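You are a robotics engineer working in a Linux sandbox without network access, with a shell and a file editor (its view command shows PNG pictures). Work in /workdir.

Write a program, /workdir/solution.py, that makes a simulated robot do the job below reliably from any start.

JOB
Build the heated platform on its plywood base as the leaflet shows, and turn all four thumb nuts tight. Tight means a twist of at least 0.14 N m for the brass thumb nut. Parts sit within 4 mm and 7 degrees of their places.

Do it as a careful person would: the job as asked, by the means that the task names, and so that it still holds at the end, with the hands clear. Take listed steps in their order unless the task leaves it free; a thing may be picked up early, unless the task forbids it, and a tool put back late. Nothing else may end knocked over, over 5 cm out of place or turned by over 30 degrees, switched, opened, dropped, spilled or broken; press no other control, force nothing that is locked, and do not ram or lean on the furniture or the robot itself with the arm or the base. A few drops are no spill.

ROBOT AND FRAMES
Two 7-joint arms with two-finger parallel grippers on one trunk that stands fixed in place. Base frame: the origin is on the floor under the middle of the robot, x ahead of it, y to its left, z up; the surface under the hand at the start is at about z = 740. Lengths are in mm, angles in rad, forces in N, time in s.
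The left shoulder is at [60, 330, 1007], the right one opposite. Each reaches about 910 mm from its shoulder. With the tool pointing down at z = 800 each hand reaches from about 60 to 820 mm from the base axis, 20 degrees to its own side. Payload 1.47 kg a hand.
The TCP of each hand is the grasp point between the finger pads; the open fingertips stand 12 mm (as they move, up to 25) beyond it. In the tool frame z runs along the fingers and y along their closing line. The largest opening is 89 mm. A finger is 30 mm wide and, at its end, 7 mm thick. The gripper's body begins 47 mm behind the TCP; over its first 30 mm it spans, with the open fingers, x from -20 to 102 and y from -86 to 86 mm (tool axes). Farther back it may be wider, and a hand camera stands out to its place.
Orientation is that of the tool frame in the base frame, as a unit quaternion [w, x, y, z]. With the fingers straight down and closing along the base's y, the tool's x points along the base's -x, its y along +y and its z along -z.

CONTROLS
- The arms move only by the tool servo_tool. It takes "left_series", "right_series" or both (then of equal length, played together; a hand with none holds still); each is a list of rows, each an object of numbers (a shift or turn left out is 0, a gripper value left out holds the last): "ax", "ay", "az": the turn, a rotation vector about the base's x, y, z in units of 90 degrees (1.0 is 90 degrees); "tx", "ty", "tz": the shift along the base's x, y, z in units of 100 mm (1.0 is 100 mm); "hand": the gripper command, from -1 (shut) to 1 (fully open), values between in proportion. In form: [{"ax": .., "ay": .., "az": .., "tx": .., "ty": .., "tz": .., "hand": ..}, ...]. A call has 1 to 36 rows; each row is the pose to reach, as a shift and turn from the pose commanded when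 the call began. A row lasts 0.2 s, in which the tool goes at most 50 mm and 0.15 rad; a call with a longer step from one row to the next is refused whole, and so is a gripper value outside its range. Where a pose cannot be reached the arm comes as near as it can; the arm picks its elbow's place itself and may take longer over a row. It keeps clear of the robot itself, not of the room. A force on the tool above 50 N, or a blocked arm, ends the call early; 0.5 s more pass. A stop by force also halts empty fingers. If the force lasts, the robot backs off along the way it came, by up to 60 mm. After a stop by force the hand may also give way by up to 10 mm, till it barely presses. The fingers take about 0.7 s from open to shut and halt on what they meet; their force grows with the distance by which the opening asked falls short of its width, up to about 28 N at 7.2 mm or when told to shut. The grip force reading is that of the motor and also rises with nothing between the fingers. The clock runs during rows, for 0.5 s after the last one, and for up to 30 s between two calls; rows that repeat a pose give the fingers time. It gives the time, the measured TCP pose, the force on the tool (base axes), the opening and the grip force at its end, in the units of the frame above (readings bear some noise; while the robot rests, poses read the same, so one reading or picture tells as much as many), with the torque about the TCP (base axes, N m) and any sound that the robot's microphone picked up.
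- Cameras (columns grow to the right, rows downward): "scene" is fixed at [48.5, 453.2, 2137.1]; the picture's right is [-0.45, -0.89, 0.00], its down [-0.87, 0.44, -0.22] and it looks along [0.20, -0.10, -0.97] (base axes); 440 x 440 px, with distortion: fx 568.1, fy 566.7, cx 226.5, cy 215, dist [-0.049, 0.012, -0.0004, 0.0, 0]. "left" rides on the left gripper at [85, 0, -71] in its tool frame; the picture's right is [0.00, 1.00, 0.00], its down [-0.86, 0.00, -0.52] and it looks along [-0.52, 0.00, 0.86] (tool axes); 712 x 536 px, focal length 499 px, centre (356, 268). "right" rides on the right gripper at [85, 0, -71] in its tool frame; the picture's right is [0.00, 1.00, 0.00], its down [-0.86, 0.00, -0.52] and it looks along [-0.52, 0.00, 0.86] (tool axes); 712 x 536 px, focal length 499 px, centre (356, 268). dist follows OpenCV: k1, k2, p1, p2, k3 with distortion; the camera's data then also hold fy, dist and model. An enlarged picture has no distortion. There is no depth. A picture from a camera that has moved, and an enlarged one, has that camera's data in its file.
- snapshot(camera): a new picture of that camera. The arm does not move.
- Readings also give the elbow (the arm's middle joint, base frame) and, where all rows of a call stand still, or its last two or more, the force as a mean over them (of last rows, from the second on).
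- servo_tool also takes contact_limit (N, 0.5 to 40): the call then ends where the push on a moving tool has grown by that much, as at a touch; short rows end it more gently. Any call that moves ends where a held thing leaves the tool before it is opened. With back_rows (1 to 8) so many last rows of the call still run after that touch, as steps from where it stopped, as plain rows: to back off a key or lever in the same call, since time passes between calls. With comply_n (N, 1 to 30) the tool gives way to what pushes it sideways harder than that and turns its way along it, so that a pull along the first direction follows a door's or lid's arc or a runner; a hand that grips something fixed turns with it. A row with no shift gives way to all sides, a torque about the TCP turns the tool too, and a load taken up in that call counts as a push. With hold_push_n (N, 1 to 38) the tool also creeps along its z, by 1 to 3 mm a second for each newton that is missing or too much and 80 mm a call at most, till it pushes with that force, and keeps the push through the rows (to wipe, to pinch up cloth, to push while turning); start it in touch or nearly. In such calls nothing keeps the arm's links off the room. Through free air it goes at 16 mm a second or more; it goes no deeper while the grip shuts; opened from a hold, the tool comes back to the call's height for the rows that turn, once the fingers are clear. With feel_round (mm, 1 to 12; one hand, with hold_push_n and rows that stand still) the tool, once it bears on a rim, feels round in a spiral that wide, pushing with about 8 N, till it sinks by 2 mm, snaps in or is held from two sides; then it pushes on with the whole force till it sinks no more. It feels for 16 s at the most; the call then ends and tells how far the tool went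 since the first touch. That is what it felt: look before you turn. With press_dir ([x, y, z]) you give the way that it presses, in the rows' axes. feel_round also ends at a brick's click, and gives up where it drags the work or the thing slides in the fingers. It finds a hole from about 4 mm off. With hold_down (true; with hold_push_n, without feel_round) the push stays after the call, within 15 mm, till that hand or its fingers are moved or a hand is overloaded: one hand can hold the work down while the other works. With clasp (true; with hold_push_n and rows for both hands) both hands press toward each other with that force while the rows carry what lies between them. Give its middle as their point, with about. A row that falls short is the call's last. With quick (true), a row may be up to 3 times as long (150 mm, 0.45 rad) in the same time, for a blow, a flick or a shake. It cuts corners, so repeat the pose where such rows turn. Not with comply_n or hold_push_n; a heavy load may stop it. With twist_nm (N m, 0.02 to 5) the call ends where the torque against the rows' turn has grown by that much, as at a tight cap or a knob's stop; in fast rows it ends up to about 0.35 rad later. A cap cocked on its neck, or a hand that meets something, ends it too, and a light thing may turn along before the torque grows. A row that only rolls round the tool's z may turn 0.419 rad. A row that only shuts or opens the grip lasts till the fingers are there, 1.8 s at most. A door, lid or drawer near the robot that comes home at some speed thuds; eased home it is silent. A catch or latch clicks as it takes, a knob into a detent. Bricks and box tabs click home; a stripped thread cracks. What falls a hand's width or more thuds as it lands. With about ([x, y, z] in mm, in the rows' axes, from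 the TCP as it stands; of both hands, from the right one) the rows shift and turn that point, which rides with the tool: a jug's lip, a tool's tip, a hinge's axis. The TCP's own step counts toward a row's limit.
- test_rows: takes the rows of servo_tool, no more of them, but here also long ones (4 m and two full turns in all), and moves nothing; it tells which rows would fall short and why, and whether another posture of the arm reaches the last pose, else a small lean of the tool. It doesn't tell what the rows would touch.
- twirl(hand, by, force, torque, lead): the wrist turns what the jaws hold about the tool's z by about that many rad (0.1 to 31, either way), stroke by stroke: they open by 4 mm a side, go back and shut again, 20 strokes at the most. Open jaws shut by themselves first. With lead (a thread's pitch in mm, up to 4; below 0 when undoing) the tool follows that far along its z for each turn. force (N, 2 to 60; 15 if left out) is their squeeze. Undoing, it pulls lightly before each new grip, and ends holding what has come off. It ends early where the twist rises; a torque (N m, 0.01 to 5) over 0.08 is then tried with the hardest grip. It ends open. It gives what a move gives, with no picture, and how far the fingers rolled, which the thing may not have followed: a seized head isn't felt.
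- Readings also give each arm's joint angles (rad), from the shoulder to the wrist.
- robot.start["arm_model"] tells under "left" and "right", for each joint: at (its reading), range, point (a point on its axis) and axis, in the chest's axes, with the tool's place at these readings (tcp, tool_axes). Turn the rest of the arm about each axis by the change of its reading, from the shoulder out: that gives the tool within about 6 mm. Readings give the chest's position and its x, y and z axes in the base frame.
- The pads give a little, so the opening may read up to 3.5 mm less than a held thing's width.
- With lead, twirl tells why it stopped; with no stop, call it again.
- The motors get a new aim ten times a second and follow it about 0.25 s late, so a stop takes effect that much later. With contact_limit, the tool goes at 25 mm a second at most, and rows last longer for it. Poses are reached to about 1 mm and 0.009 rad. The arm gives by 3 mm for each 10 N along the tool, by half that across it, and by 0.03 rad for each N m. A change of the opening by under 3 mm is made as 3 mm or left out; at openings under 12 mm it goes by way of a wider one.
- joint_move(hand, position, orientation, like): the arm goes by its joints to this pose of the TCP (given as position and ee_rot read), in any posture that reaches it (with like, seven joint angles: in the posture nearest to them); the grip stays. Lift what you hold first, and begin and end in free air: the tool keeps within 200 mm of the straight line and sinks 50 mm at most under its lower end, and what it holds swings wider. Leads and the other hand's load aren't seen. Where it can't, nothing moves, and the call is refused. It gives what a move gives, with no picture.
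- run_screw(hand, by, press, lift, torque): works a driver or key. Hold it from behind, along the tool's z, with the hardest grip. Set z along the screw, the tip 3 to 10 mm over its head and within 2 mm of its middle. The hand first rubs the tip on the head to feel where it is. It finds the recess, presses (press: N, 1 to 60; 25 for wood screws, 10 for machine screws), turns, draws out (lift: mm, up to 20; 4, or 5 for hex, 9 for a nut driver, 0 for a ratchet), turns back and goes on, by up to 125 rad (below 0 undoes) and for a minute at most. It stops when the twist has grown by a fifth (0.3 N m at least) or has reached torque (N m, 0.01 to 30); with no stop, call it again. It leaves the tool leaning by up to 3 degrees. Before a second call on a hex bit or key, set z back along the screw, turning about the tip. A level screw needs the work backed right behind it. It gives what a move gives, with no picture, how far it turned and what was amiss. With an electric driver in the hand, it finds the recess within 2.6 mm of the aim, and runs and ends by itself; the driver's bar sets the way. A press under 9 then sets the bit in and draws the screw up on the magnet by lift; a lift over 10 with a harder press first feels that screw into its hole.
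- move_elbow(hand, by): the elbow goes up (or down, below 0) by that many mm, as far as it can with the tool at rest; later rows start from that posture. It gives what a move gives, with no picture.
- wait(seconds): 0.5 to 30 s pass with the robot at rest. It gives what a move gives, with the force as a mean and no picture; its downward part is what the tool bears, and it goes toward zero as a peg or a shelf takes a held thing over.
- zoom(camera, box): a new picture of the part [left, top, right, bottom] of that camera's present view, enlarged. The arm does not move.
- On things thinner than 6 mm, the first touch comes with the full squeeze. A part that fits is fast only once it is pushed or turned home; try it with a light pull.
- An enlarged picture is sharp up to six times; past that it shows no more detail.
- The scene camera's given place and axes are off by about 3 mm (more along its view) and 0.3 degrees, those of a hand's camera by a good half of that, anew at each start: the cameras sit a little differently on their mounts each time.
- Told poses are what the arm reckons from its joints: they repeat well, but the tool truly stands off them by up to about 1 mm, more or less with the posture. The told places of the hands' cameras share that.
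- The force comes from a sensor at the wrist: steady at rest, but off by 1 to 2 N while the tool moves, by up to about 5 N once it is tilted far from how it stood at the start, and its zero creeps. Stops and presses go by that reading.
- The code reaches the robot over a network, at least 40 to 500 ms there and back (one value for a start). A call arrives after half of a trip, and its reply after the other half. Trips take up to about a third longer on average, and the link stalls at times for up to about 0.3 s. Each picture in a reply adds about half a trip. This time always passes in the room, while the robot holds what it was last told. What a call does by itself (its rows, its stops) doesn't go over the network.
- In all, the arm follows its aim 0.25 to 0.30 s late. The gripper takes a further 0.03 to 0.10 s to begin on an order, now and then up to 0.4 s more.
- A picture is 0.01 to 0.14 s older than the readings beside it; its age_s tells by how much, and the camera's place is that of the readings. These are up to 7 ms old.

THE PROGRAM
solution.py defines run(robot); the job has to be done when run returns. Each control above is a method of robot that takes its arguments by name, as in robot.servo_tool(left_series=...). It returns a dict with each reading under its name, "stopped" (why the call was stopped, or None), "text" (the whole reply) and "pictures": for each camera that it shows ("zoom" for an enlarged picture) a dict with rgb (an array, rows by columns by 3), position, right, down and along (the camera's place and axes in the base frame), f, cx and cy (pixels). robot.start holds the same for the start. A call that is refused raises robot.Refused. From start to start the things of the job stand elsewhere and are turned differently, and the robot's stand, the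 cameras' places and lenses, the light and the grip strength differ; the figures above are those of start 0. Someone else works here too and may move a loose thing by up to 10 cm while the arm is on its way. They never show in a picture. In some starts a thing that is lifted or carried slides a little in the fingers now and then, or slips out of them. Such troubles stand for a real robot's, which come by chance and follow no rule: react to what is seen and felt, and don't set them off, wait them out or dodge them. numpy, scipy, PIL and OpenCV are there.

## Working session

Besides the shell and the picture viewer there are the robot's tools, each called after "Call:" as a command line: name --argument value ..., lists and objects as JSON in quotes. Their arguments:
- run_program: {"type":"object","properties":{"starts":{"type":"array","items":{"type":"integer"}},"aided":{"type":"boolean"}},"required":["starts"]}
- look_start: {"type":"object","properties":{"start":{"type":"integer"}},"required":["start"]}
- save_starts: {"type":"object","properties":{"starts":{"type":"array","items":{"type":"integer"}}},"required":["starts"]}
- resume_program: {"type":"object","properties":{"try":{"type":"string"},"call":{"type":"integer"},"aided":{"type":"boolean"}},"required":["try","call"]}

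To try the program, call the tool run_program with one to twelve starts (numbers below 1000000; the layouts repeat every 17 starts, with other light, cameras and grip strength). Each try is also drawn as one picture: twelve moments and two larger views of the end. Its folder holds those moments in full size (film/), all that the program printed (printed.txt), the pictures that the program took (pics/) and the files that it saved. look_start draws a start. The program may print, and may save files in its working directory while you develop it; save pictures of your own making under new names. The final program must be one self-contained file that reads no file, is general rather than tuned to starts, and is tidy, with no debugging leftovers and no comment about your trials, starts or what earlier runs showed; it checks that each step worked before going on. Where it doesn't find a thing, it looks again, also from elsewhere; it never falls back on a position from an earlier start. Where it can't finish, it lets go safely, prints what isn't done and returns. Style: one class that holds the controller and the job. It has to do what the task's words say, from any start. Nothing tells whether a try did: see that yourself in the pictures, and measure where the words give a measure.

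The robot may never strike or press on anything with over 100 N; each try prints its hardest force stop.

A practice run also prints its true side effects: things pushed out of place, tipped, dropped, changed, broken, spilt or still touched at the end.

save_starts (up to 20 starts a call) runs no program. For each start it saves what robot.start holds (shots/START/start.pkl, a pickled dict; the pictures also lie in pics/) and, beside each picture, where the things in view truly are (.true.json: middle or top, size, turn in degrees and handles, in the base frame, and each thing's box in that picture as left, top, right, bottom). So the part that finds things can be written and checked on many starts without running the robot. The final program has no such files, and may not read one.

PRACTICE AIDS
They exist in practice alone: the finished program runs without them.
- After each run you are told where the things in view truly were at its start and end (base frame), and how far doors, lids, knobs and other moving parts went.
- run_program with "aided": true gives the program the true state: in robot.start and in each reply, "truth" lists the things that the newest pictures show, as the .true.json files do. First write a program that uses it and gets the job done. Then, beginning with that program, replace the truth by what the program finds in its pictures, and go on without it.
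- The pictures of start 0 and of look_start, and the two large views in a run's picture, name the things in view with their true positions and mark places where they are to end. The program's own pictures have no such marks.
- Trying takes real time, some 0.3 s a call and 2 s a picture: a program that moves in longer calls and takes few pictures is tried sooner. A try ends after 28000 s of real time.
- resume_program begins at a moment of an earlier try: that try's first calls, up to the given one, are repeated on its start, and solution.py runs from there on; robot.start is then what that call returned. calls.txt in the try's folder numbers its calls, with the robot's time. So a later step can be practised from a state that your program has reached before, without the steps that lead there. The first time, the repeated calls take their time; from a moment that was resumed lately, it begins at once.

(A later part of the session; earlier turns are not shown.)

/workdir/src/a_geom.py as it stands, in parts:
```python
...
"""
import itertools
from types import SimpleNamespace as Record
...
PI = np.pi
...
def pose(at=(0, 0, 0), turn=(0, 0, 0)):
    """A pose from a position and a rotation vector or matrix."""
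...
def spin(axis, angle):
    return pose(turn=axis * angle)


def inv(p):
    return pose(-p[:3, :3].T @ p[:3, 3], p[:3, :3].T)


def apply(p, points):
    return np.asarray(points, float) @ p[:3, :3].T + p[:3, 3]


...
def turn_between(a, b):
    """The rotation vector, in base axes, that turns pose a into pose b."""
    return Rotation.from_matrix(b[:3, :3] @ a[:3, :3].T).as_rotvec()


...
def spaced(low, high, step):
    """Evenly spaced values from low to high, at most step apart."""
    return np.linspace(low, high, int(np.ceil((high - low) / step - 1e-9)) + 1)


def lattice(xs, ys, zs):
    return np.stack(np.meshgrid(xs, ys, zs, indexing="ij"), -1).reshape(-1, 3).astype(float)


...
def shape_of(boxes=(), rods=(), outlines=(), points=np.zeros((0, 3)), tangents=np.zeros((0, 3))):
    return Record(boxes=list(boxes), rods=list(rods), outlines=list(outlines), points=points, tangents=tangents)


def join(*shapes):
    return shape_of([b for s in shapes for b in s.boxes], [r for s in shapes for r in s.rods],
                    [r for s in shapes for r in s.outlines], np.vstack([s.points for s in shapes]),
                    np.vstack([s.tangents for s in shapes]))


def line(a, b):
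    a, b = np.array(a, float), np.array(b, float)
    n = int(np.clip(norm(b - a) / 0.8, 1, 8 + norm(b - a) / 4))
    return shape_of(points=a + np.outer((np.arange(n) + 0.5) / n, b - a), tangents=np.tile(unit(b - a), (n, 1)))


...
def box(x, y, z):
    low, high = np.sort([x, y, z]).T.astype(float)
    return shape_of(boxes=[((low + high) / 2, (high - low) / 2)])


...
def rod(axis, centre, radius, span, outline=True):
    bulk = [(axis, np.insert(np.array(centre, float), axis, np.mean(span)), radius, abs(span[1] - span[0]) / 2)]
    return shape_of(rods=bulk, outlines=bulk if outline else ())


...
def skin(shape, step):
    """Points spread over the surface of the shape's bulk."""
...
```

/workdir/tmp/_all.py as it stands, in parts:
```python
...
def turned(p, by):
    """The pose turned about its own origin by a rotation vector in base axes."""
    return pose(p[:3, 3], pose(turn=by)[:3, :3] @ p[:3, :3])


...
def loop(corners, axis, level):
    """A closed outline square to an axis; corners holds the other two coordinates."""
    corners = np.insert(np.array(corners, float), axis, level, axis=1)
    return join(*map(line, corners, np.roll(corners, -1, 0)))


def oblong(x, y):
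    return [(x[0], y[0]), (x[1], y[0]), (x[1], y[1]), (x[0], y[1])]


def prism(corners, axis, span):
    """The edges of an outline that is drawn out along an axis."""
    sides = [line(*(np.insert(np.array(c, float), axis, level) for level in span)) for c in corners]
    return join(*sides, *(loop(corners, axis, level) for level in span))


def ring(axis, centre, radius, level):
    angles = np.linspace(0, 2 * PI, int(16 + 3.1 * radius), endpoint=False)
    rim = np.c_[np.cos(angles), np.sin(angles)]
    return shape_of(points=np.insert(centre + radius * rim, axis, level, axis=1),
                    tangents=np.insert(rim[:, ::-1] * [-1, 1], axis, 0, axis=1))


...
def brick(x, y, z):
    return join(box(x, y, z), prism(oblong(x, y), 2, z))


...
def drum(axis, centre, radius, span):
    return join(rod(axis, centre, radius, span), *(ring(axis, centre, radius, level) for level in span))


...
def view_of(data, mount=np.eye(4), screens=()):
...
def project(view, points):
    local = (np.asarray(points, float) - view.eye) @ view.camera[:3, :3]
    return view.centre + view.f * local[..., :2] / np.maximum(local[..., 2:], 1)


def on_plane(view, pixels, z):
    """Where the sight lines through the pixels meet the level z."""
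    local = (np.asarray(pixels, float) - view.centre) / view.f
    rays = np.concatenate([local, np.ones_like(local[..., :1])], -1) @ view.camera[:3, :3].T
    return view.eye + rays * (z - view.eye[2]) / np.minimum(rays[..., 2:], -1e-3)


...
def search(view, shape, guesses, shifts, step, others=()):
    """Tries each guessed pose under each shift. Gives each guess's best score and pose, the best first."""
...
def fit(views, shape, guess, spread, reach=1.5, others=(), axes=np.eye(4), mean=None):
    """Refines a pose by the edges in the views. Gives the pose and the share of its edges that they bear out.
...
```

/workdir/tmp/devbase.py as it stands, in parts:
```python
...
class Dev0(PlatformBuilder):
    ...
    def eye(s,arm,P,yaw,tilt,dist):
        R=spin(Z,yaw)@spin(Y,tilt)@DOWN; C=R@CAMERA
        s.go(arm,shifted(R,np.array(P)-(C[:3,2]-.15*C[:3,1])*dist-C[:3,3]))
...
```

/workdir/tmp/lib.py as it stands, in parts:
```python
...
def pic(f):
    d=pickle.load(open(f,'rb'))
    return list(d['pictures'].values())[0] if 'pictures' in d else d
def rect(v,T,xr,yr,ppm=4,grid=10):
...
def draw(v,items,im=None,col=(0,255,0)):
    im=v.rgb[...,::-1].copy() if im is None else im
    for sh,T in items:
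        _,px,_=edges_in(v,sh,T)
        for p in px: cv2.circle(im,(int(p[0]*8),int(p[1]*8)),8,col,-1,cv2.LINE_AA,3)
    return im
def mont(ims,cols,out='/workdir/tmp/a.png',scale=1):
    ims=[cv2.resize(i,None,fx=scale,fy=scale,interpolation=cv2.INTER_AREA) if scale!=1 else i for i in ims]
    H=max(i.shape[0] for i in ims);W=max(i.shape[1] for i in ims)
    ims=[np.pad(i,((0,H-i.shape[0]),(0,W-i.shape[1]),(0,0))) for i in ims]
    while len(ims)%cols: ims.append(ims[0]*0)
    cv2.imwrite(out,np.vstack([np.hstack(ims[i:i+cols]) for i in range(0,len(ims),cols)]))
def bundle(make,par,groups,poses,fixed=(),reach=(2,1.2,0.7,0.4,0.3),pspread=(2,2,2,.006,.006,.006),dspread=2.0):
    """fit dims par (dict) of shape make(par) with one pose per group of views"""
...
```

View /workdir/tmp/a.png

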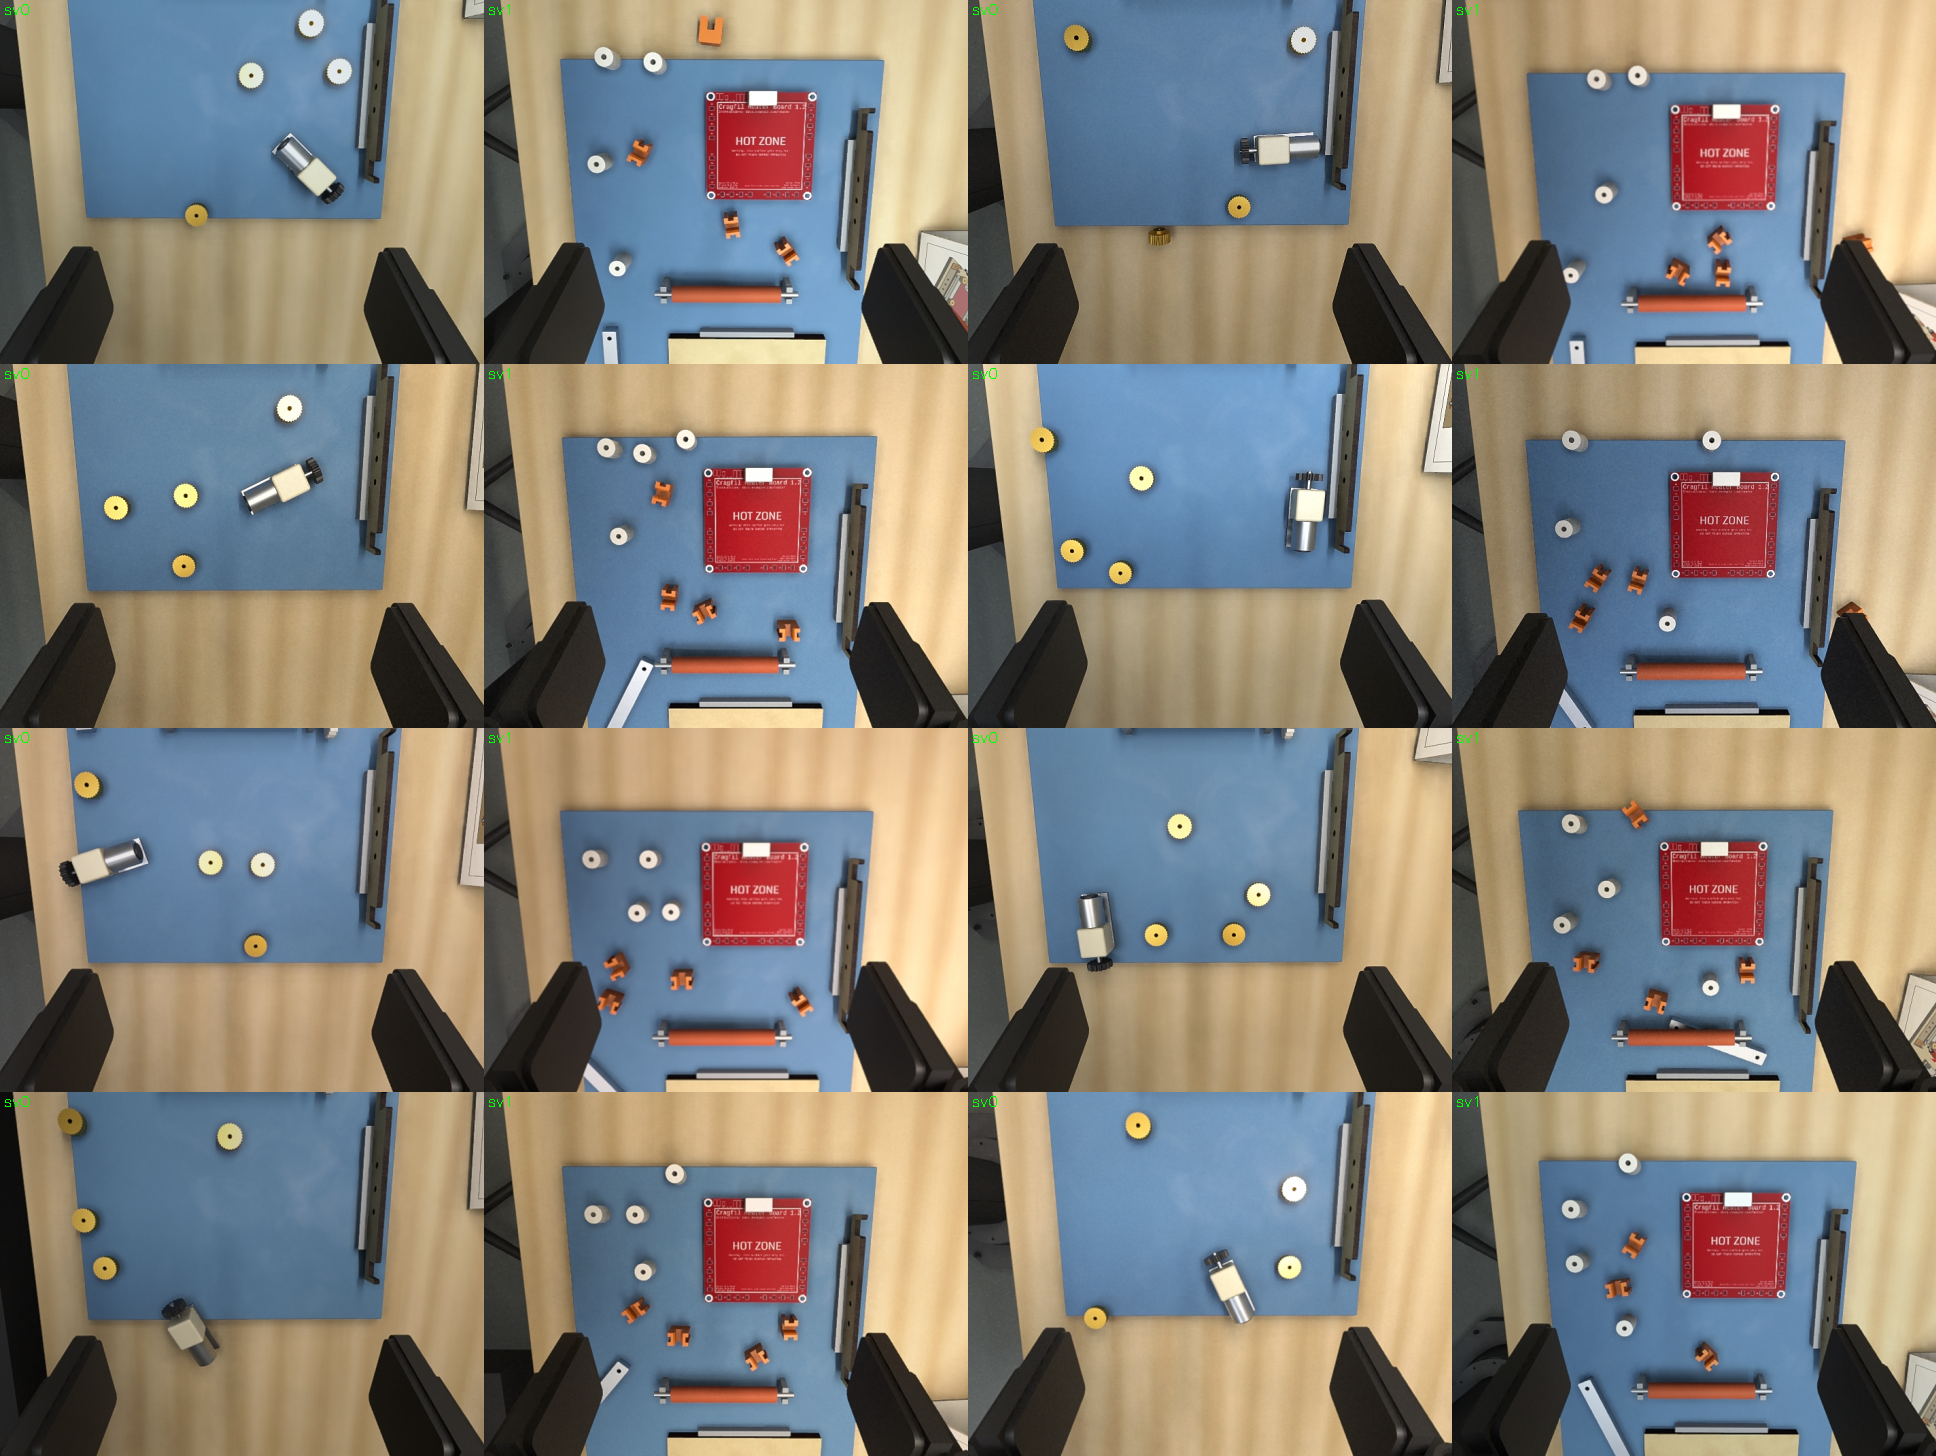

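View /workdir/tmp/b.png

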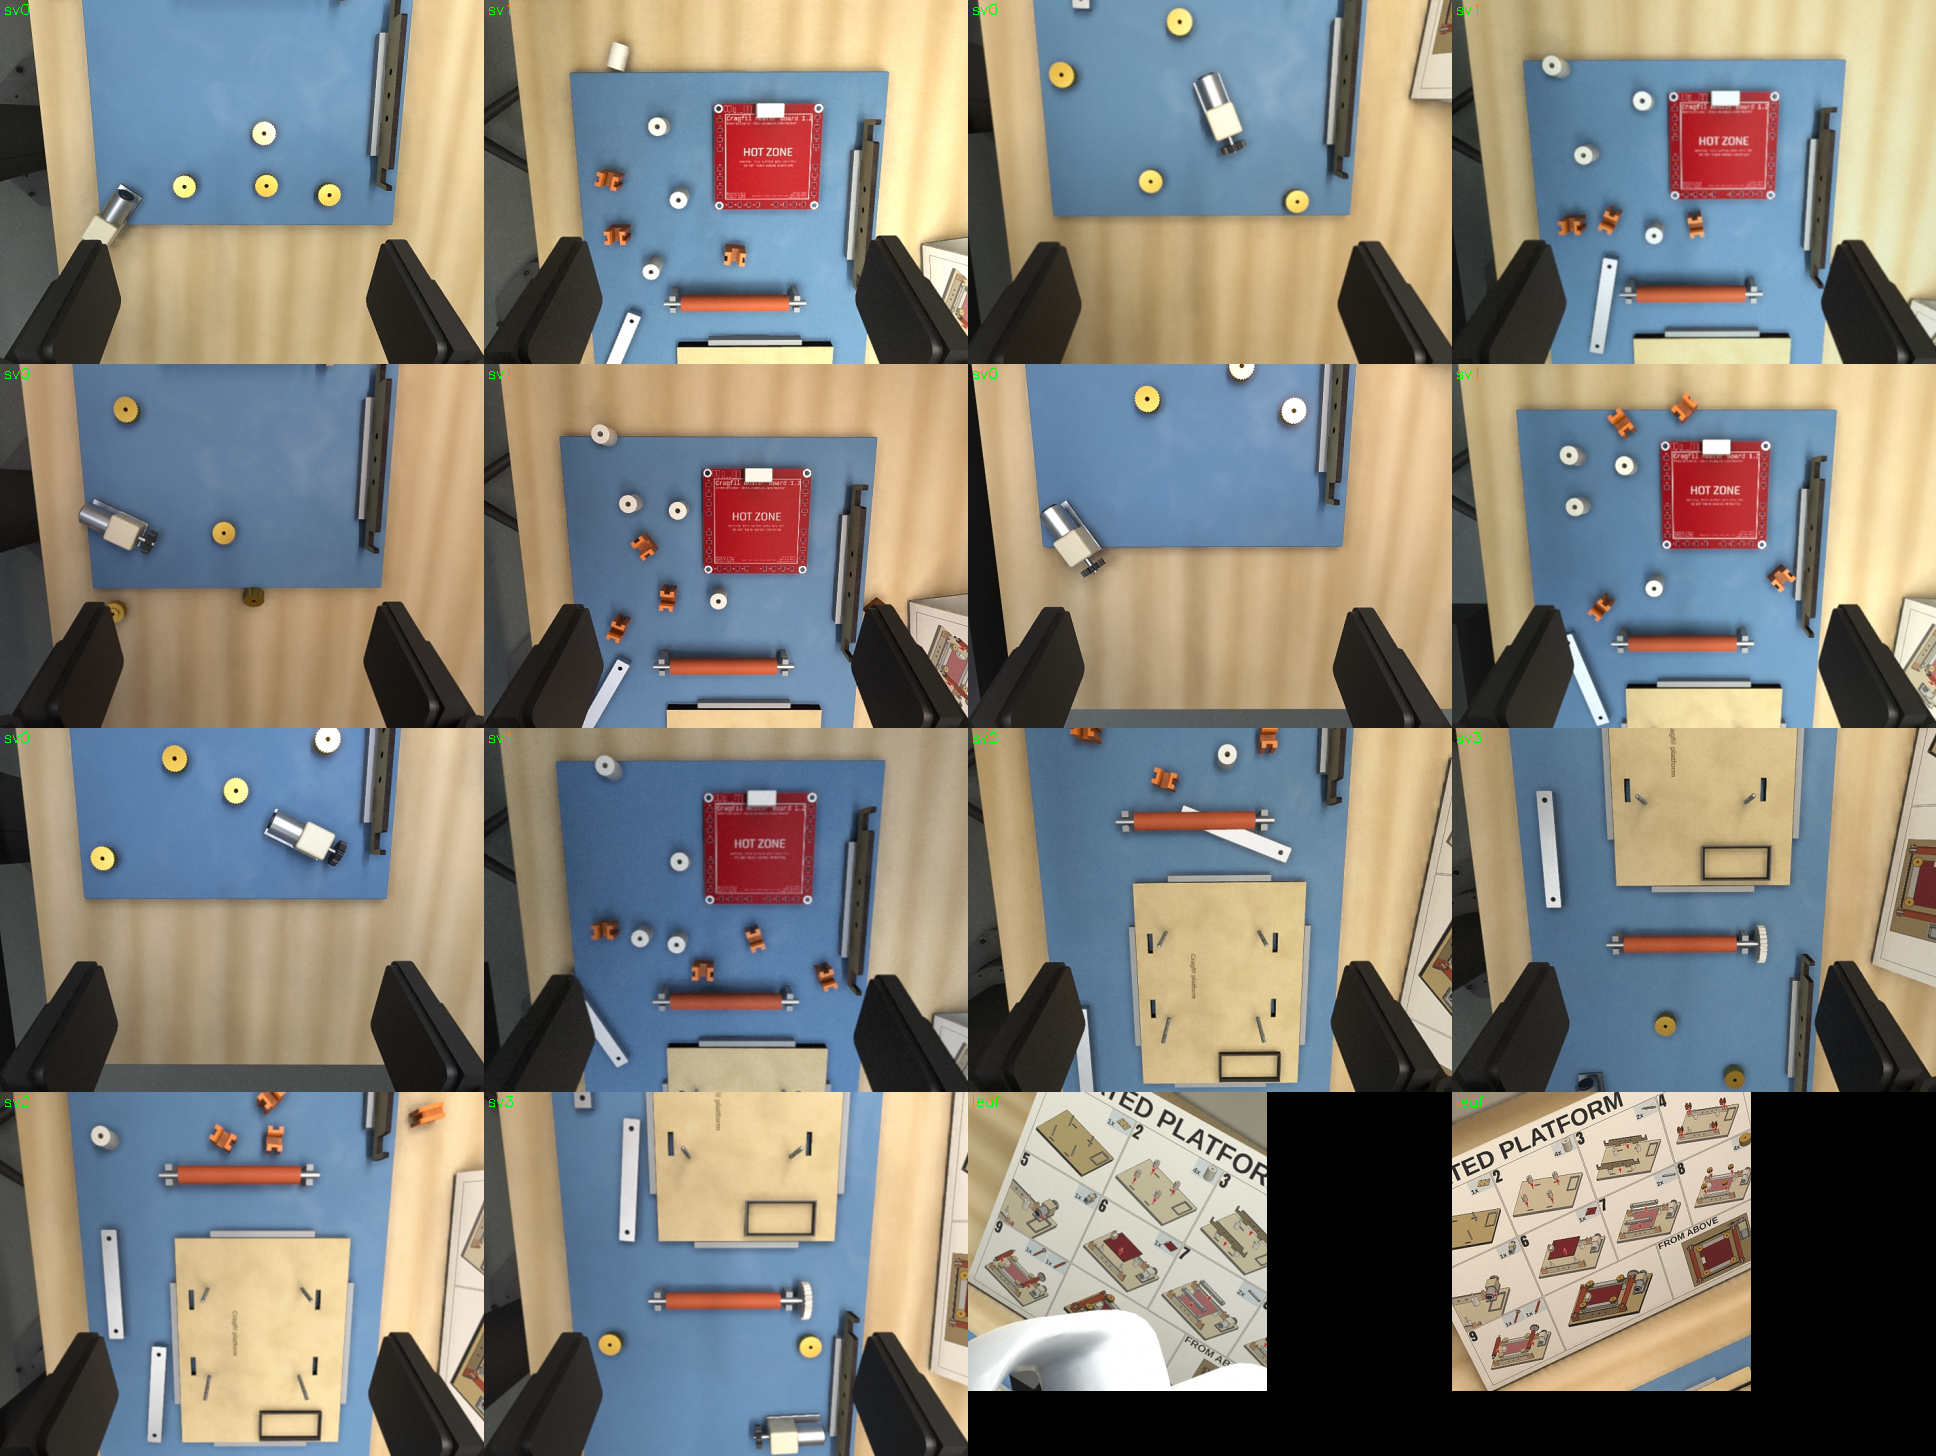

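```bash
cd /workdir
cat > src/b_hand.py <<'E'


# ---------------------------------------------------------------------------------------------------------- gripper

FULL_OPENING = 88.8
DOWN = spin(Y, PI)
CAMERA = pose((85, 0, -70), np.array([[0, 1, 0], [-0.856, 0, -0.517], [-0.517, 0, 0.856]]).T)


def tip_at(opening):
    """How far the fingertips stand beyond the TCP; the fingers swing on links."""
    return np.sqrt(53 ** 2 - (opening / 2 - 9.7) ** 2) - 27.8


@functools.lru_cache(64)
def fingers(opening):
    """Both fingers, each a pad on a plate with a spine, in the tool frame."""
    parts, tip = [], tip_at(opening)
    layers = ((14.57, tip - 1.24, 2.75, 0, 1.5), (16.05, tip, 4.22, 1.5, 6.84), (7.76, tip - 10, 2.4, 6.84, 14.04))
    for side, (half, end, corner, inner, outer) in itertools.product((-1, 1), layers):
        y = side * (opening / 2 + inner), side * (opening / 2 + outer)
        parts += [box((-half, half), y, (tip - 40, end - corner)), box((corner - half, half - corner), y, (0, end)),
                  rod(1, (half - corner, end - corner), corner, y)]
        if inner:
            parts.append(line((half, y[1], end - corner - 1), (half, y[1], end - corner - 21)))
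        else:
            parts += [line((-half, y[0], end - corner - 1), (-half, y[0], end - corner - 21)),
                      line((corner + 1 - half, y[0], end), (corner + 21 - half, y[0], end))]
    return join(*parts)


@functools.lru_cache(64)
def knuckles(opening):
    return join(*(box((-11, 11), (side * opening / 2, side * (opening / 2 + 29)), (-47, tip_at(opening) - 35))
                  for side in (-1, 1)))


WRIST = join(box((-26, 26), (-66, 66), (-100, -47)), rod(2, (0, 0), 44, (-170, -75)), box((-60, 0), (-24, 24), (-125, -80)),
             box((20, 112), (-24, 24), (-110, -56)), rod(2, (0, 0), 56, (-290, -170)))
E
sed -i 's/^import itertools/import functools\nimport itertools/' src/a_geom.py
sed -i '/^FULL_OPENING = 88.8/d;/^DOWN = spin/d;/^CAMERA = pose/d' src/d_kin.py
cat > tmp/t4.py <<'E'
from lib import *
import time
def mount_of(pics):
    views=[]
    for p in pics:
        v=view_of(p); v.camera=CAMERA.copy(); v.eye=v.camera[:3,3]; views.append(v)
    sh=fingers(FULL_OPENING)
    # pose of fingers in the nominal frame, turning about the camera
    start=search(views[0],sh,[np.eye(4)],lattice(*[spaced(-3,3,1)]*2,spaced(-5,5,1))@CAMERA[:3,:3].T,0.8)[0][1]
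    T,s=fit(views,sh,start,(2,2,3,.004,.004,.004),1.5,axes=CAMERA,mean=np.eye(4))
    return inv(CAMERA)@inv(T)@CAMERA,s,T,views
if __name__=='__main__':
  for s in range(17):
    d=glob.glob(f'/workdir/runs/00[89]_start{s}')[0]
    for k in (0,1,2,3):
        M,sh,T,vs=mount_of([pic(f'{d}/sv{k}.pkl')]); print(s,k,M[:3,3],turn_between(np.eye(4),M)*1000,round(sh,2))
  ims=[]
  for n in('g0','g1','g2','w0'):
    p=pic(f'/workdir/runs/007_start12/{n}.pkl'); v=view_of(p); w=p['openings'][0]; im=v.rgb[...,::-1].copy()
    for b in join(fingers(w),knuckles(w),WRIST).boxes:
        c=apply(p['tools'][0],b[0]+b[1]*lattice([-1,1],[-1,1],[-1,1])); cv2.polylines(im,[cv2.convexHull(project(v,c).astype(np.int32))],True,(0,255,0),1)
    for r in WRIST.rods:
        c=apply(p['tools'][0],skin(shape_of(rods=[r]),10)); cv2.polylines(im,[cv2.convexHull(project(v,c).astype(np.int32))],True,(0,0,255),1)
    ims.append(im)
  mont(ims,2)
E
cd tmp && python3 t4.py | awk 'NR<=28 || /^12 /'
```

```text
0 0 [ 0.603 -1.07  -1.58 ] [ 0.497 -1.325 -2.101] 0.97
0 1 [-0.758 -0.721 -3.575] [0.028 0.482 2.377] 0.93
0 2 [-0.798 -0.712 -3.58 ] [-0.023  0.821  2.363] 0.93
0 3 [-0.758 -0.736 -3.598] [-0.205  0.376  2.203] 0.93
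1 0 [-1.209 -0.381 -0.818] [ 0.169 -0.815  1.194] 0.95
1 1 [-0.467 -1.325  1.692] [ 0.147 -0.15  -1.344] 0.91
1 2 [-0.514 -1.334  1.694] [-0.022  0.318 -1.217] 0.9
1 3 [-0.489 -1.334  1.678] [ 0.073 -0.043 -1.344] 0.94
2 0 [ 0.252 -0.747  1.077] [-0.002 -1.069 -3.354] 0.97
2 1 [-0.875  0.68  -0.401] [0.178 1.724 4.884] 0.93
2 2 [-0.9    0.702 -0.434] [0.32  1.868 4.761] 0.93
2 3 [-0.858  0.686 -0.384] [0.242 1.653 4.823] 0.95
3 0 [ 1.722 -0.426  1.389] [-0.101 -0.546 -2.521] 0.93
3 1 [-1.559 -0.011 -0.327] [-0.717  1.108  3.131] 0.94
3 2 [-1.496  0.082 -0.311] [-0.063  0.85   3.244] 0.86
3 3 [-1.54   0.016 -0.3  ] [-0.585  0.937  3.146] 0.94
4 0 [-0.55   2.344  0.494] [ 0.14  -1.31   0.385] 0.94
4 1 [ 0.611 -1.369  3.083] [ 0.16  -0.144 -0.549] 0.93
4 2 [ 0.642 -1.363  3.068] [-0.085 -0.482 -0.968] 0.91
4 3 [ 0.542 -1.389  3.061] [-0.171  0.158 -0.742] 0.93
5 0 [ 1.054 -0.036 -4.817] [-0.218  0.546  2.964] 0.94
5 1 [ 0.103 -1.134  1.542] [ 0.211 -0.572 -0.743] 0.93
5 2 [ 0.075 -1.149  1.558] [ 0.019 -0.404 -0.703] 0.89
5 3 [ 0.061 -1.194  1.567] [-0.368 -0.331 -0.678] 0.96
6 0 [ 1.239 -2.233 -0.674] [-0.406 -1.254 -3.027] 0.96
6 1 [-2.277 -0.345  2.395] [ 0.403 -1.463 -2.145] 0.93
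6 2 [-2.324 -0.393  2.371] [ 0.035 -1.061 -2.112] 0.93
6 3 [-2.294 -0.401  2.366] [-0.055 -1.392 -2.171] 0.96
12 0 [-0.05  -0.84   0.164] [ 0.22  -0.52   2.047] 0.93
12 1 [ 0.497 -0.724 -3.743] [ 0.071 -0.188 -0.686] 0.92
12 2 [ 0.521 -0.708 -3.742] [ 0.137 -0.538 -0.809] 0.93
12 3 [ 0.491 -0.702 -3.772] [ 0.156 -0.136 -0.563] 0.92
```

View /workdir/tmp/a.png

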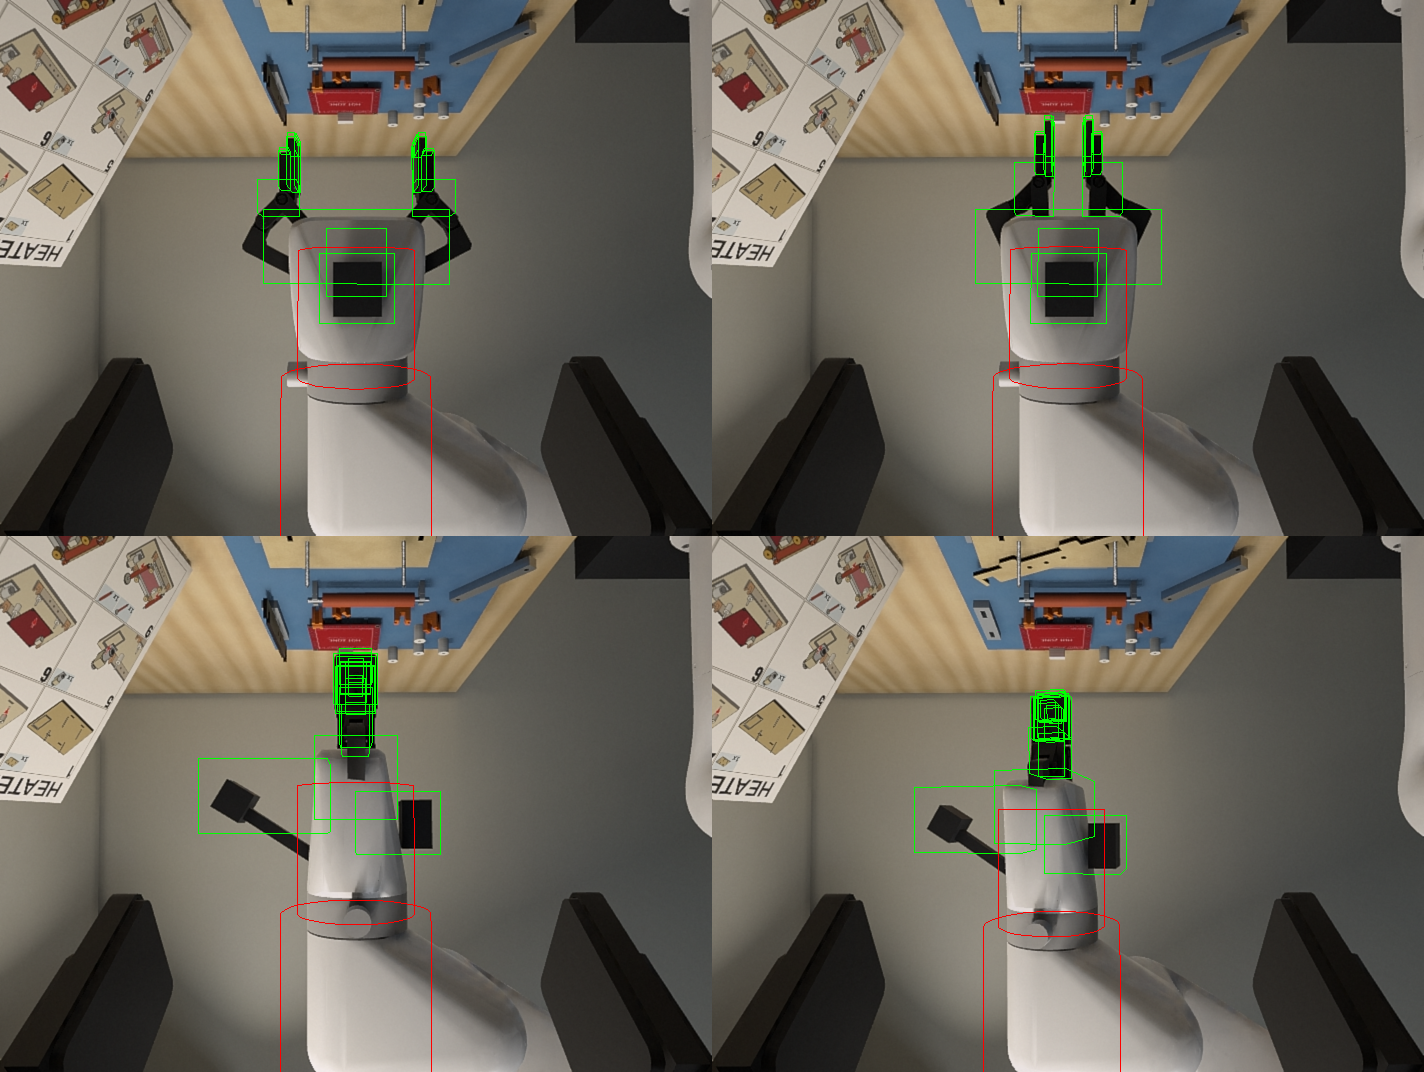

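```bash
cd /workdir/tmp && cat >> lib.py <<'E'
_M={}
def mount_for(start,side):
    if (start,side) not in _M:
        d=glob.glob(f'/workdir/runs/00[89]_start{start}')[0]; views=[]
        for k in ((0,) if side=='right' else (1,2,3)):
            v=view_of(pic(f'{d}/sv{k}.pkl')); v.camera=CAMERA.copy(); v.eye=v.camera[:3,3]; views.append(v)
        sh=fingers(FULL_OPENING)
        st=search(views[0],sh,[np.eye(4)],lattice(*[spaced(-3,3,1)]*2,spaced(-5,5,1))@CAMERA[:3,:3].T,0.8)[0][1]
        T,s=fit(views,sh,st,(2,2,3,.004,.004,.004),1.5,axes=CAMERA,mean=np.eye(4))
        _M[start,side]=inv(CAMERA)@inv(T)@CAMERA
    return _M[start,side]
E
cat > t5.py <<'E'
from lib import *
for n in 'wallz gearz cradz motorz motor2z motor3z heaterz blockz block2z block3z block4z barz wall gear crad heater block'.split():
    d=pickle.load(open(f'/workdir/runs/005_start0/{n}.pkl','rb')); p=pic(f'/workdir/runs/005_start0/{n}.pkl')
    print(n,[k for k in d if k!='pictures'][:30] if n=='wallz' else '',np.array(p['position']),p['f'],d.get('left_position'),d.get('right_position'))
E
python3 t5.py
```

```text
wallz ['stopped', 'text', '1.78 times; it has an f, cx and cy of its own'] [383.7  27.5 983.4] 887.5 None None
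gearz  [394.1 125.4 971.7] 1972.2 None None
cradz  [264.3 125.4 971.4] 2535.7 None None
motorz  [292.3 -90.2 986.7] 1613.6 None None
motor2z  [185.6 -89.3 960.3] 1613.6 None None
motor3z  [283.9  15.2 960.4] 1613.6 None None
heaterz  [348.4 601.  981.3] 1044.1 None None
blockz  [247.5 492.9 946.1] 2958.3 None None
block2z  [327.7 492.2 962.7] 2958.3 None None
block3z  [421.1 444.4 926.9] 2958.3 None None
block4z  [421.  599.3 927. ] 2958.3 None None
barz  [217.2 408.6 959.8] 1183.3 None None
wall  [383.8  27.5 983.5] 498.6 None None
gear  [394.1 125.3 971.7] 498.6 None None
crad  [264.  125.3 971.2] 498.6 None None
heater  [348.5 601.  981.3] 498.6 None None
block  [247.4 492.8 946.1] 498.6 None None
```

```bash
cd /workdir/tmp && cat > pm.py <<'E'
from lib import *
def mirrored(half): return half+[(-x,z) for x,z in half[::-1]]
def wall(p):
    L,H,T,a,b,n0,n1,f,c,t=(p[k] for k in 'L H T a b n0 n1 f c t'.split()); k=p['k']
    half=[(a,0),(a,k-T),(a+k,-T),(b-k,-T),(b,k-T),(b,0),(L,0),(L,H),(n1+c,H),(n1,H-c),(n1,f),(n0,f),(n0,H-c),(n0-c,H)]
    y=(-t,t); parts=[prism(mirrored(half),1,y),box((-L,L),y,(0,f)),box((c-n0,n0-c),y,(0,H)),box((-n0,n0),y,(0,H-c))]
    for s in(-1,1): parts+=[box((s*(a+k),s*(b-k)),y,(-T,0)),box((s*n1,s*L),y,(0,H-c)),box((s*(n1+c),s*L),y,(0,H))]
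    parts+=[ring(1,(x,p['hz']),p['hr'],l) for x in(-p['hx'],0,p['hx']) for l in y]
    return join(*parts)
WALLP=dict(L=84,H=24,T=8.5,a=25,b=45,n0=64.7,n1=79.3,f=9.5,c=1.5,t=2.5,k=.8,hz=12,hr=3,hx=20)
def block(p):
    L,W,H,gx,gy,gz,u,uz,c,cz,k=(p[k] for k in 'L W H gx gy gz u uz c cz k'.split()); parts=[]
    for sx in(-1,1):
        parts.append(loop([(sx*x,y) for x,y in[(u+c,-W),(L,-W),(L,-gy),(gx,-gy),(gx,gy),(L,gy),(L,W),(u+c,W)]],2,H))
        parts+=[line((sx*x,-w,z),(sx*x,w,z)) for x,w,z in((u,W,H-cz),(u,W,uz),(gx,gy,gz))]
        parts+=[box((sx*u,sx*gx),(-W,W),(gz,H-cz)),box((sx*(u+c),sx*gx),(-W,W),(gz,H))]
        for sy in(-1,1):
            P=lambda x,y,z:(sx*x,sy*y,z)
            face=[(0,uz),(u,uz),(u,H-cz),(u+c,H)]
            parts+=[line(P(a[0],W,a[1]),P(b[0],W,b[1])) for a,b in zip(face,face[1:])]
            for y in(gy,W): parts+=[line(P(L,y,k),P(L,y,H)),line(P(L,y,k),P(L-k,y,0)),line(P(0,y,0),P(L-k,y,0))]
            parts+=[line(P(gx,gy,gz),P(gx,gy,H)),line(P(L-k,gy,0),P(L-k,W,0)),line(P(L,gy,k),P(L,W,k))]
            parts+=[box((sx*(u+c),sx*L),(sy*gy,sy*W),(k,H)),box((0,sx*(L-k)),(sy*gy,sy*W),(0,uz))]
    return join(*parts,box((-gx,gx),(-W,W),(gz,uz)))
BLOCKP=dict(L=10,W=6.5,H=22,gx=7,gy=2.8,gz=4.5,u=3.3,uz=11,c=1.5,cz=1.5,k=.8)
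def bar(p): return join(brick((-p['L'],p['L']),(-p['W'],p['W']),(0,p['H'])),*(ring(2,(x,0),p['r'],z) for x in(-p['s'],p['s']) for z in(0,p['H'])))
BARP=dict(L=54,W=7,H=10,r=2.4,s=46)
def heater(p):
    L=p['L']; return join(brick((-L,L),(-L,L),(0,p['t'])),brick((p['c0'],p['c1']),(-p['cw'],p['cw']),(p['t'],p['H'])),
        *(ring(2,(x,y),r,p['t']) for x in(-p['s'],p['s']) for y in(-p['s'],p['s']) for r in(p['r'],p['R'])),loop(oblong((-p['f'],p['f']),(-p['f'],p['f'])),2,p['t']))
HEATP=dict(L=50,t=1.6,c0=-50,c1=-38,cw=12,H=15.6,s=46,r=2.5,R=3.75,f=40)
def motor(p):
    c=(0,p['z'])
    return join(brick((-p['W'],p['W']),(-p['L'],p['L']),(0,p['t'])),brick((-p['gw'],p['gw']),(p['g0'],p['g1']),(p['t'],p['H'])),drum(1,c,p['r'],(p['c0'],p['g0'])),
        drum(1,c,p['er'],(p['e0'],p['c0'])),rod(1,(0,p['pz']),p['sr'],(p['g1'],p['p0'])),drum(1,(0,p['pz']),p['pr'],(p['p0'],p['p1'])))
MOTP=dict(W=13,L=29,t=2,gw=12,g0=2,g1=29,H=30,z=18,r=11,c0=-26,er=8,e0=-28,sr=2,pz=18,pr=11,p0=36,p1=42)
def roller(p):
    return join(drum(1,(0,0),p['r'],(-p['L'],p['L'])),drum(1,(0,0),p['sr'],(p['s0'],-p['L'])),rod(1,(0,0),p['sr'],(p['L'],p['g0'])),drum(1,(0,0),p['gr'],(p['g0'],p['g1'])))
ROLP=dict(r=8,L=54,sr=3,s0=-71,gr=16.5,g0=73,g1=79)
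def V(n,side):
    return view_of(pic(f'/workdir/runs/005_start0/{n}.pkl'),mount_for(0,side))
def start(v,sh,T,r=4):
    T=search(v,sh,[turned(T,Z*a) for a in(-.03,0,.03)],lattice(spaced(-r,r,.7),spaced(-r,r,.7),[0]),.7)[0][1]
    return fit([v],sh,T,(3,3,1,.003,.003,.05),2)[0]
R_=lambda at,yaw:pose(at,Z*np.radians(yaw))
def do(make,par,items,fixed=()):
    G=[[V(n,s)] for n,s,_ in items]; P=[start(g[0],make(par),T) for g,(_,_,T) in zip(G,items)]
    par,P=bundle(make,par,G,P,fixed=fixed,pspread=(2,2,.3,.003,.003,.03))
    for T in P: print('  ',T[:3,3],np.degrees(turn_between(np.eye(4),T)))
    return [draw(g[0],[(make(par),T)]) for g,T in zip(G,P)]
if __name__=='__main__':
    ims=do(block,BLOCKP,[('blockz','left',R_((327,491,750),-133)),('block2z','left',R_((327,491,750),-133)),('block3z','left',R_((505,521,750),44)),('block4z','left',R_((505,521,750),44))])
    ims+=do(wall,WALLP,[('wallz','right',R_((531,28,759.5),-90))],fixed=('a','b','T','k'))
    ims+=do(bar,BARP,[('barz','left',R_((304,407,750),-72))])
    ims+=do(heater,HEATP,[('heaterz','left',R_((439,600,760),-90))])
    ims+=do(motor,MOTP,[(n,'right',R_((291-3.8,-90+5.8,750),-147)) for n in('motorz','motor2z','motor3z')])
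    ims+=do(roller,ROLP,[(n,'right',R_((408,125,769),-90)) for n in('gearz','cradz','gear')])
    mont(ims[:12],4,scale=.68)
E
python3 pm.py
```

```text
L=9.99(0.01) W=6.51(0.01) H=21.97(0.06) gx=7.04(0.01) gy=2.85(0.01) gz=5.42(0.08) u=3.27(0.01) uz=10.88(0.05) c=1.47(0.01) cz=2.05(0.03) k=1.37(0.07) | med res 0.017
   [326.505 491.985 750.046] [   0.082   -0.059 -132.911]
   [326.612 491.981 750.516] [  -0.023    0.169 -132.89 ]
   [504.727 521.757 749.692] [-0.029  0.06  44.034]
   [504.167 521.953 750.123] [-0.173  0.027 44.007]
L=83.97(0.10) H=24.06(0.11) n0=64.70(0.08) n1=79.25(0.10) f=9.13(0.09) c=1.53(0.06) t=2.48(0.02) hz=12.05(0.09) hr=2.78(0.03) hx=20.00(0.05) | med res 0.023
   [530.967  28.288 759.817] [ -0.139   0.102 -90.011]
L=54.12(0.09) W=7.15(0.02) H=9.61(0.14) r=2.36(0.02) s=46.03(0.08) | med res 0.011
   [303.74  407.908 749.837] [  0.059  -0.034 -71.733]
L=49.86(0.08) t=1.83(0.17) c0=-49.78(0.09) c1=-38.03(0.07) cw=11.92(0.04) H=15.94(0.17) s=45.98(0.07) r=2.39(0.02) R=3.86(0.02) f=40.16(0.06) | med res 0.032
   [438.801 600.921 759.228] [ -0.189   0.103 -90.032]
W=12.33(0.02) L=28.12(0.06) t=5.05(0.12) gw=12.31(0.02) g0=0.28(0.07) g1=27.41(0.08) H=29.98(0.15) z=18.91(0.14) r=10.84(0.02) c0=-26.72(0.07) er=7.83(0.02) e0=-28.70(0.06) sr=0.66(0.03) pz=19.10(0.15) pr=11.74(0.02) p0=35.30(0.08) p1=41.14(0.09) | med res 0.047
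   [287.795 -83.521 751.042] [   0.305   -0.247 -146.767]
   [286.287 -83.872 750.092] [   0.223   -0.6   -147.094]
   [286.923 -83.077 750.192] [  -0.249    0.324 -146.844]
r=7.97(0.02) L=54.32(0.76) sr=3.05(0.02) s0=-71.28(0.76) gr=17.10(0.03) g0=72.44(0.76) g1=78.86(0.76) | med res 0.135
   [409.601 124.846 768.889] [ -0.075   0.074 -89.306]
   [408.779 125.275 768.765] [  0.091  -0.091 -90.023]
   [409.649 125.413 768.895] [  0.01  -0.01 -90.12]
```

View /workdir/tmp/a.png

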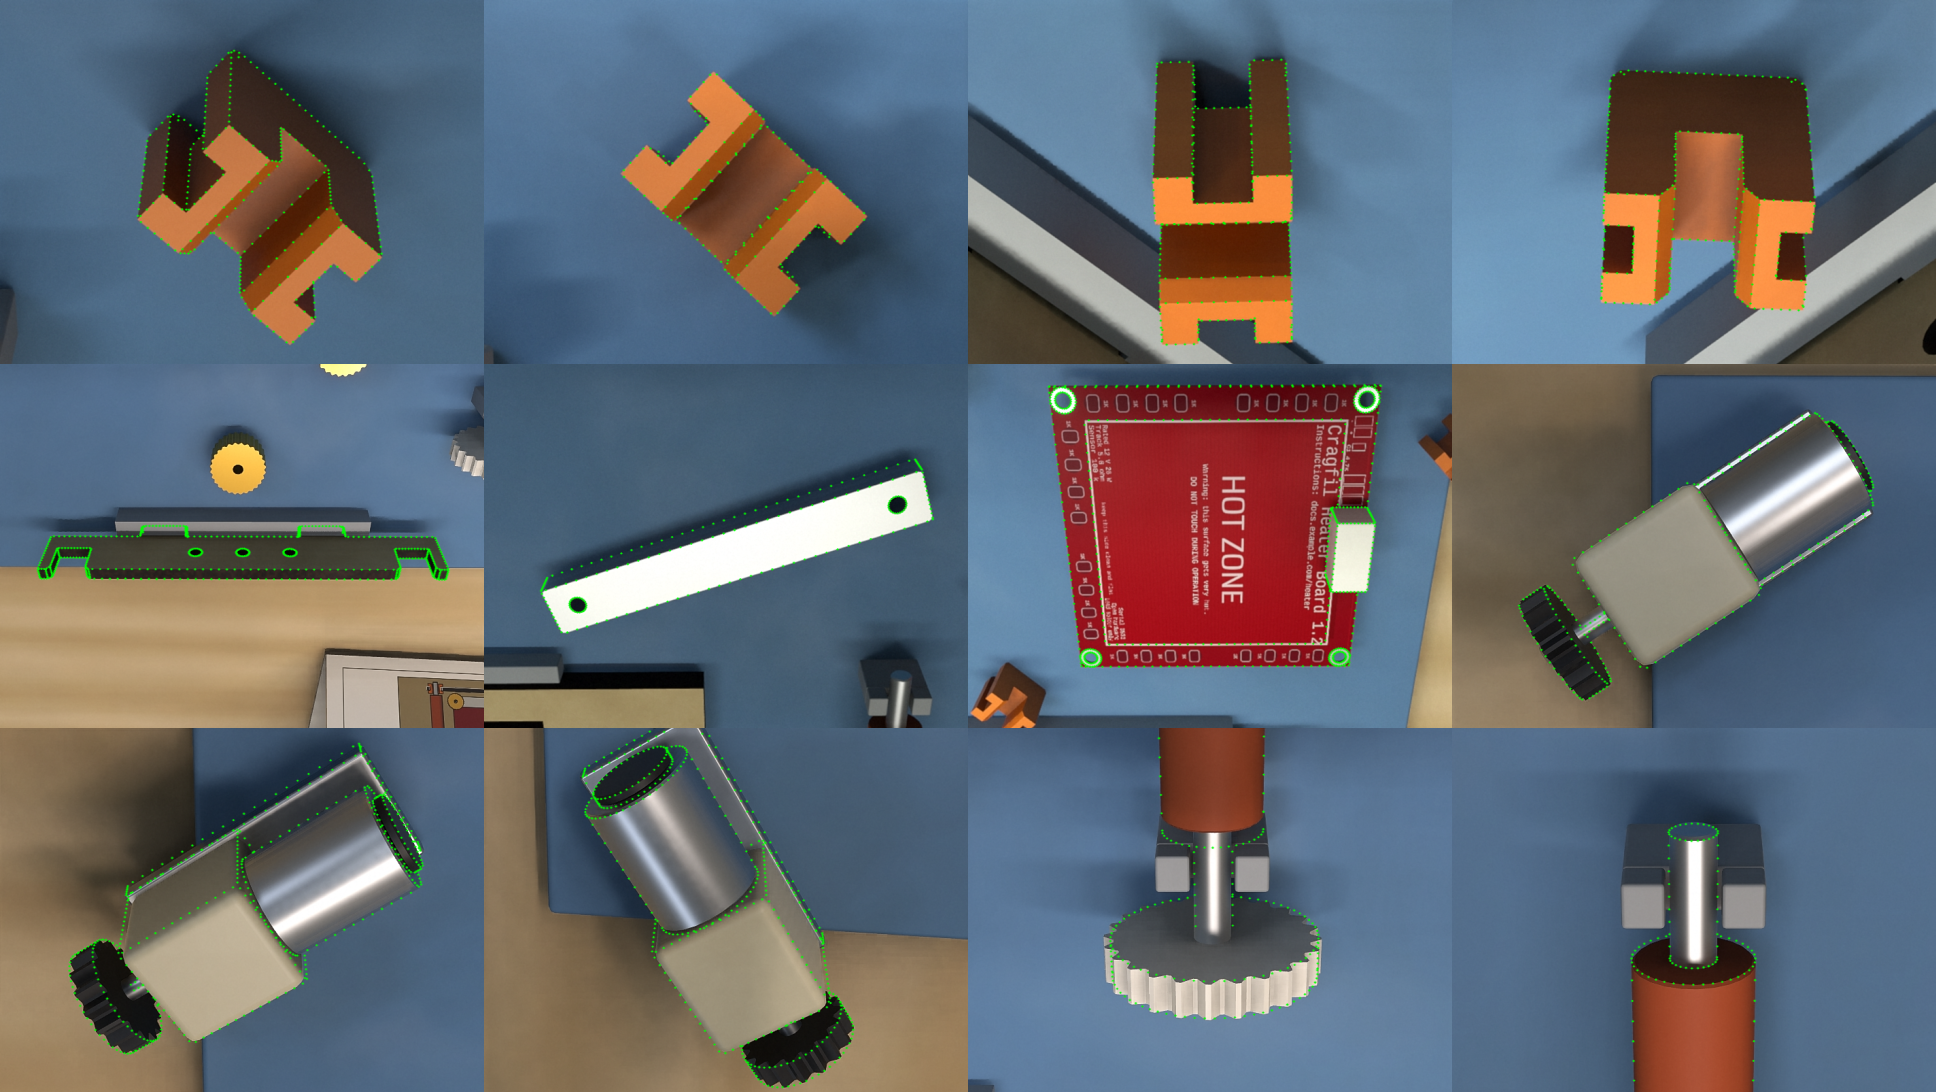

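```bash
cd /workdir/tmp && cat > pm2.py <<'E'
from pm import *
def crad(p):
    return join(roller(p),*(brick((s*p['a'],s*p['b']),(e*p['y']-p['w'],e*p['y']+p['w']),(-19,p['h'])) for s in(-1,1) for e in(-1,1)))
def held(p): return join(wall(p),brick((-p['X'],p['X']),(-p['Y'],p['Y']),(-10,p['Z'])))
def nut(p): return join(drum(2,(0,0),p['r'],(0,p['H'])),ring(2,(0,0),p['hr'],p['H']))
def S(s,k): return view_of(pic(glob.glob(f'/workdir/runs/00[89]_start{s}/sv{k}.pkl')[0]),mount_for(s,'left' if k else 'right'))
def joint(make,par,G,P,fixed=(),reach=(2,1.2,.7,.4,.3)):
    P=[start(g[0],make(par),T) for g,T in zip(G,P)]
    par,P=bundle(make,par,G,P,fixed=fixed,pspread=(2,2,.3,.003,.003,.03),reach=reach)
    for T in P: print('  ',T[:3,3],np.degrees(turn_between(np.eye(4),T)))
    return [draw(v,[(make(par),T)]) for g,T in zip(G,P) for v in g]
if __name__=='__main__':
  ims=joint(crad,dict(ROLP,L=54,gr=17,g0=73,g1=79,a=3.3,b=9,y=62,w=3,h=4),[[V('gearz','right'),V('gear','right')],[V('cradz','right'),V('crad','right')]],[R_((409,125,769),-90)]*2)
  ims+=joint(held,dict(WALLP,f=9,X=55,Y=8,Z=-1),[[V('wallz','right')],[V('heater','left')]],[R_((531,28,760),-90),R_((531,552,760),-90)],fixed=list(WALLP))
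  v=V('wallz','right'); c=on_plane(v,(350,153),761)
  ims+=joint(nut,dict(r=10.5,H=11,hr=2),[[v],[S(0,0)]],[R_((c[0],c[1],750),0)]*2)
  v=S(0,2); ims.append(rect(v,pose([423,304.5,756],[0,0,-PI/2]),(-120,140),(-100,110),2.55))
  mont(ims,3,scale=.85)
E
python3 pm2.py
```

```text
r=7.97(0.02) L=53.21(0.12) sr=3.05(0.01) s0=-70.33(0.14) gr=17.56(0.03) g0=73.66(0.12) g1=79.78(0.13) a=3.70(0.01) b=8.96(0.01) y=61.74(0.12) w=2.93(0.01) h=3.12(0.06) | med res 0.084
   [408.521 125.396 768.264] [  0.113  -0.085 -89.992]
   [408.124 125.244 768.222] [  0.242  -0.31  -90.054]
X=54.59(0.05) Y=11.22(0.05) Z=1.76(0.09) | med res 0.105
   [531.077  28.281 759.794] [ -0.033   0.035 -89.991]
   [531.021 552.986 758.877] [  0.164  -0.009 -89.916]
r=10.86(0.03) H=10.08(0.19) hr=1.97(0.04) | med res 0.094
   [495.934  26.294 751.085] [ 0.009 -0.027 -1.718]
   [495.032  26.269 750.439] [ 0.029 -0.032  0.   ]
```

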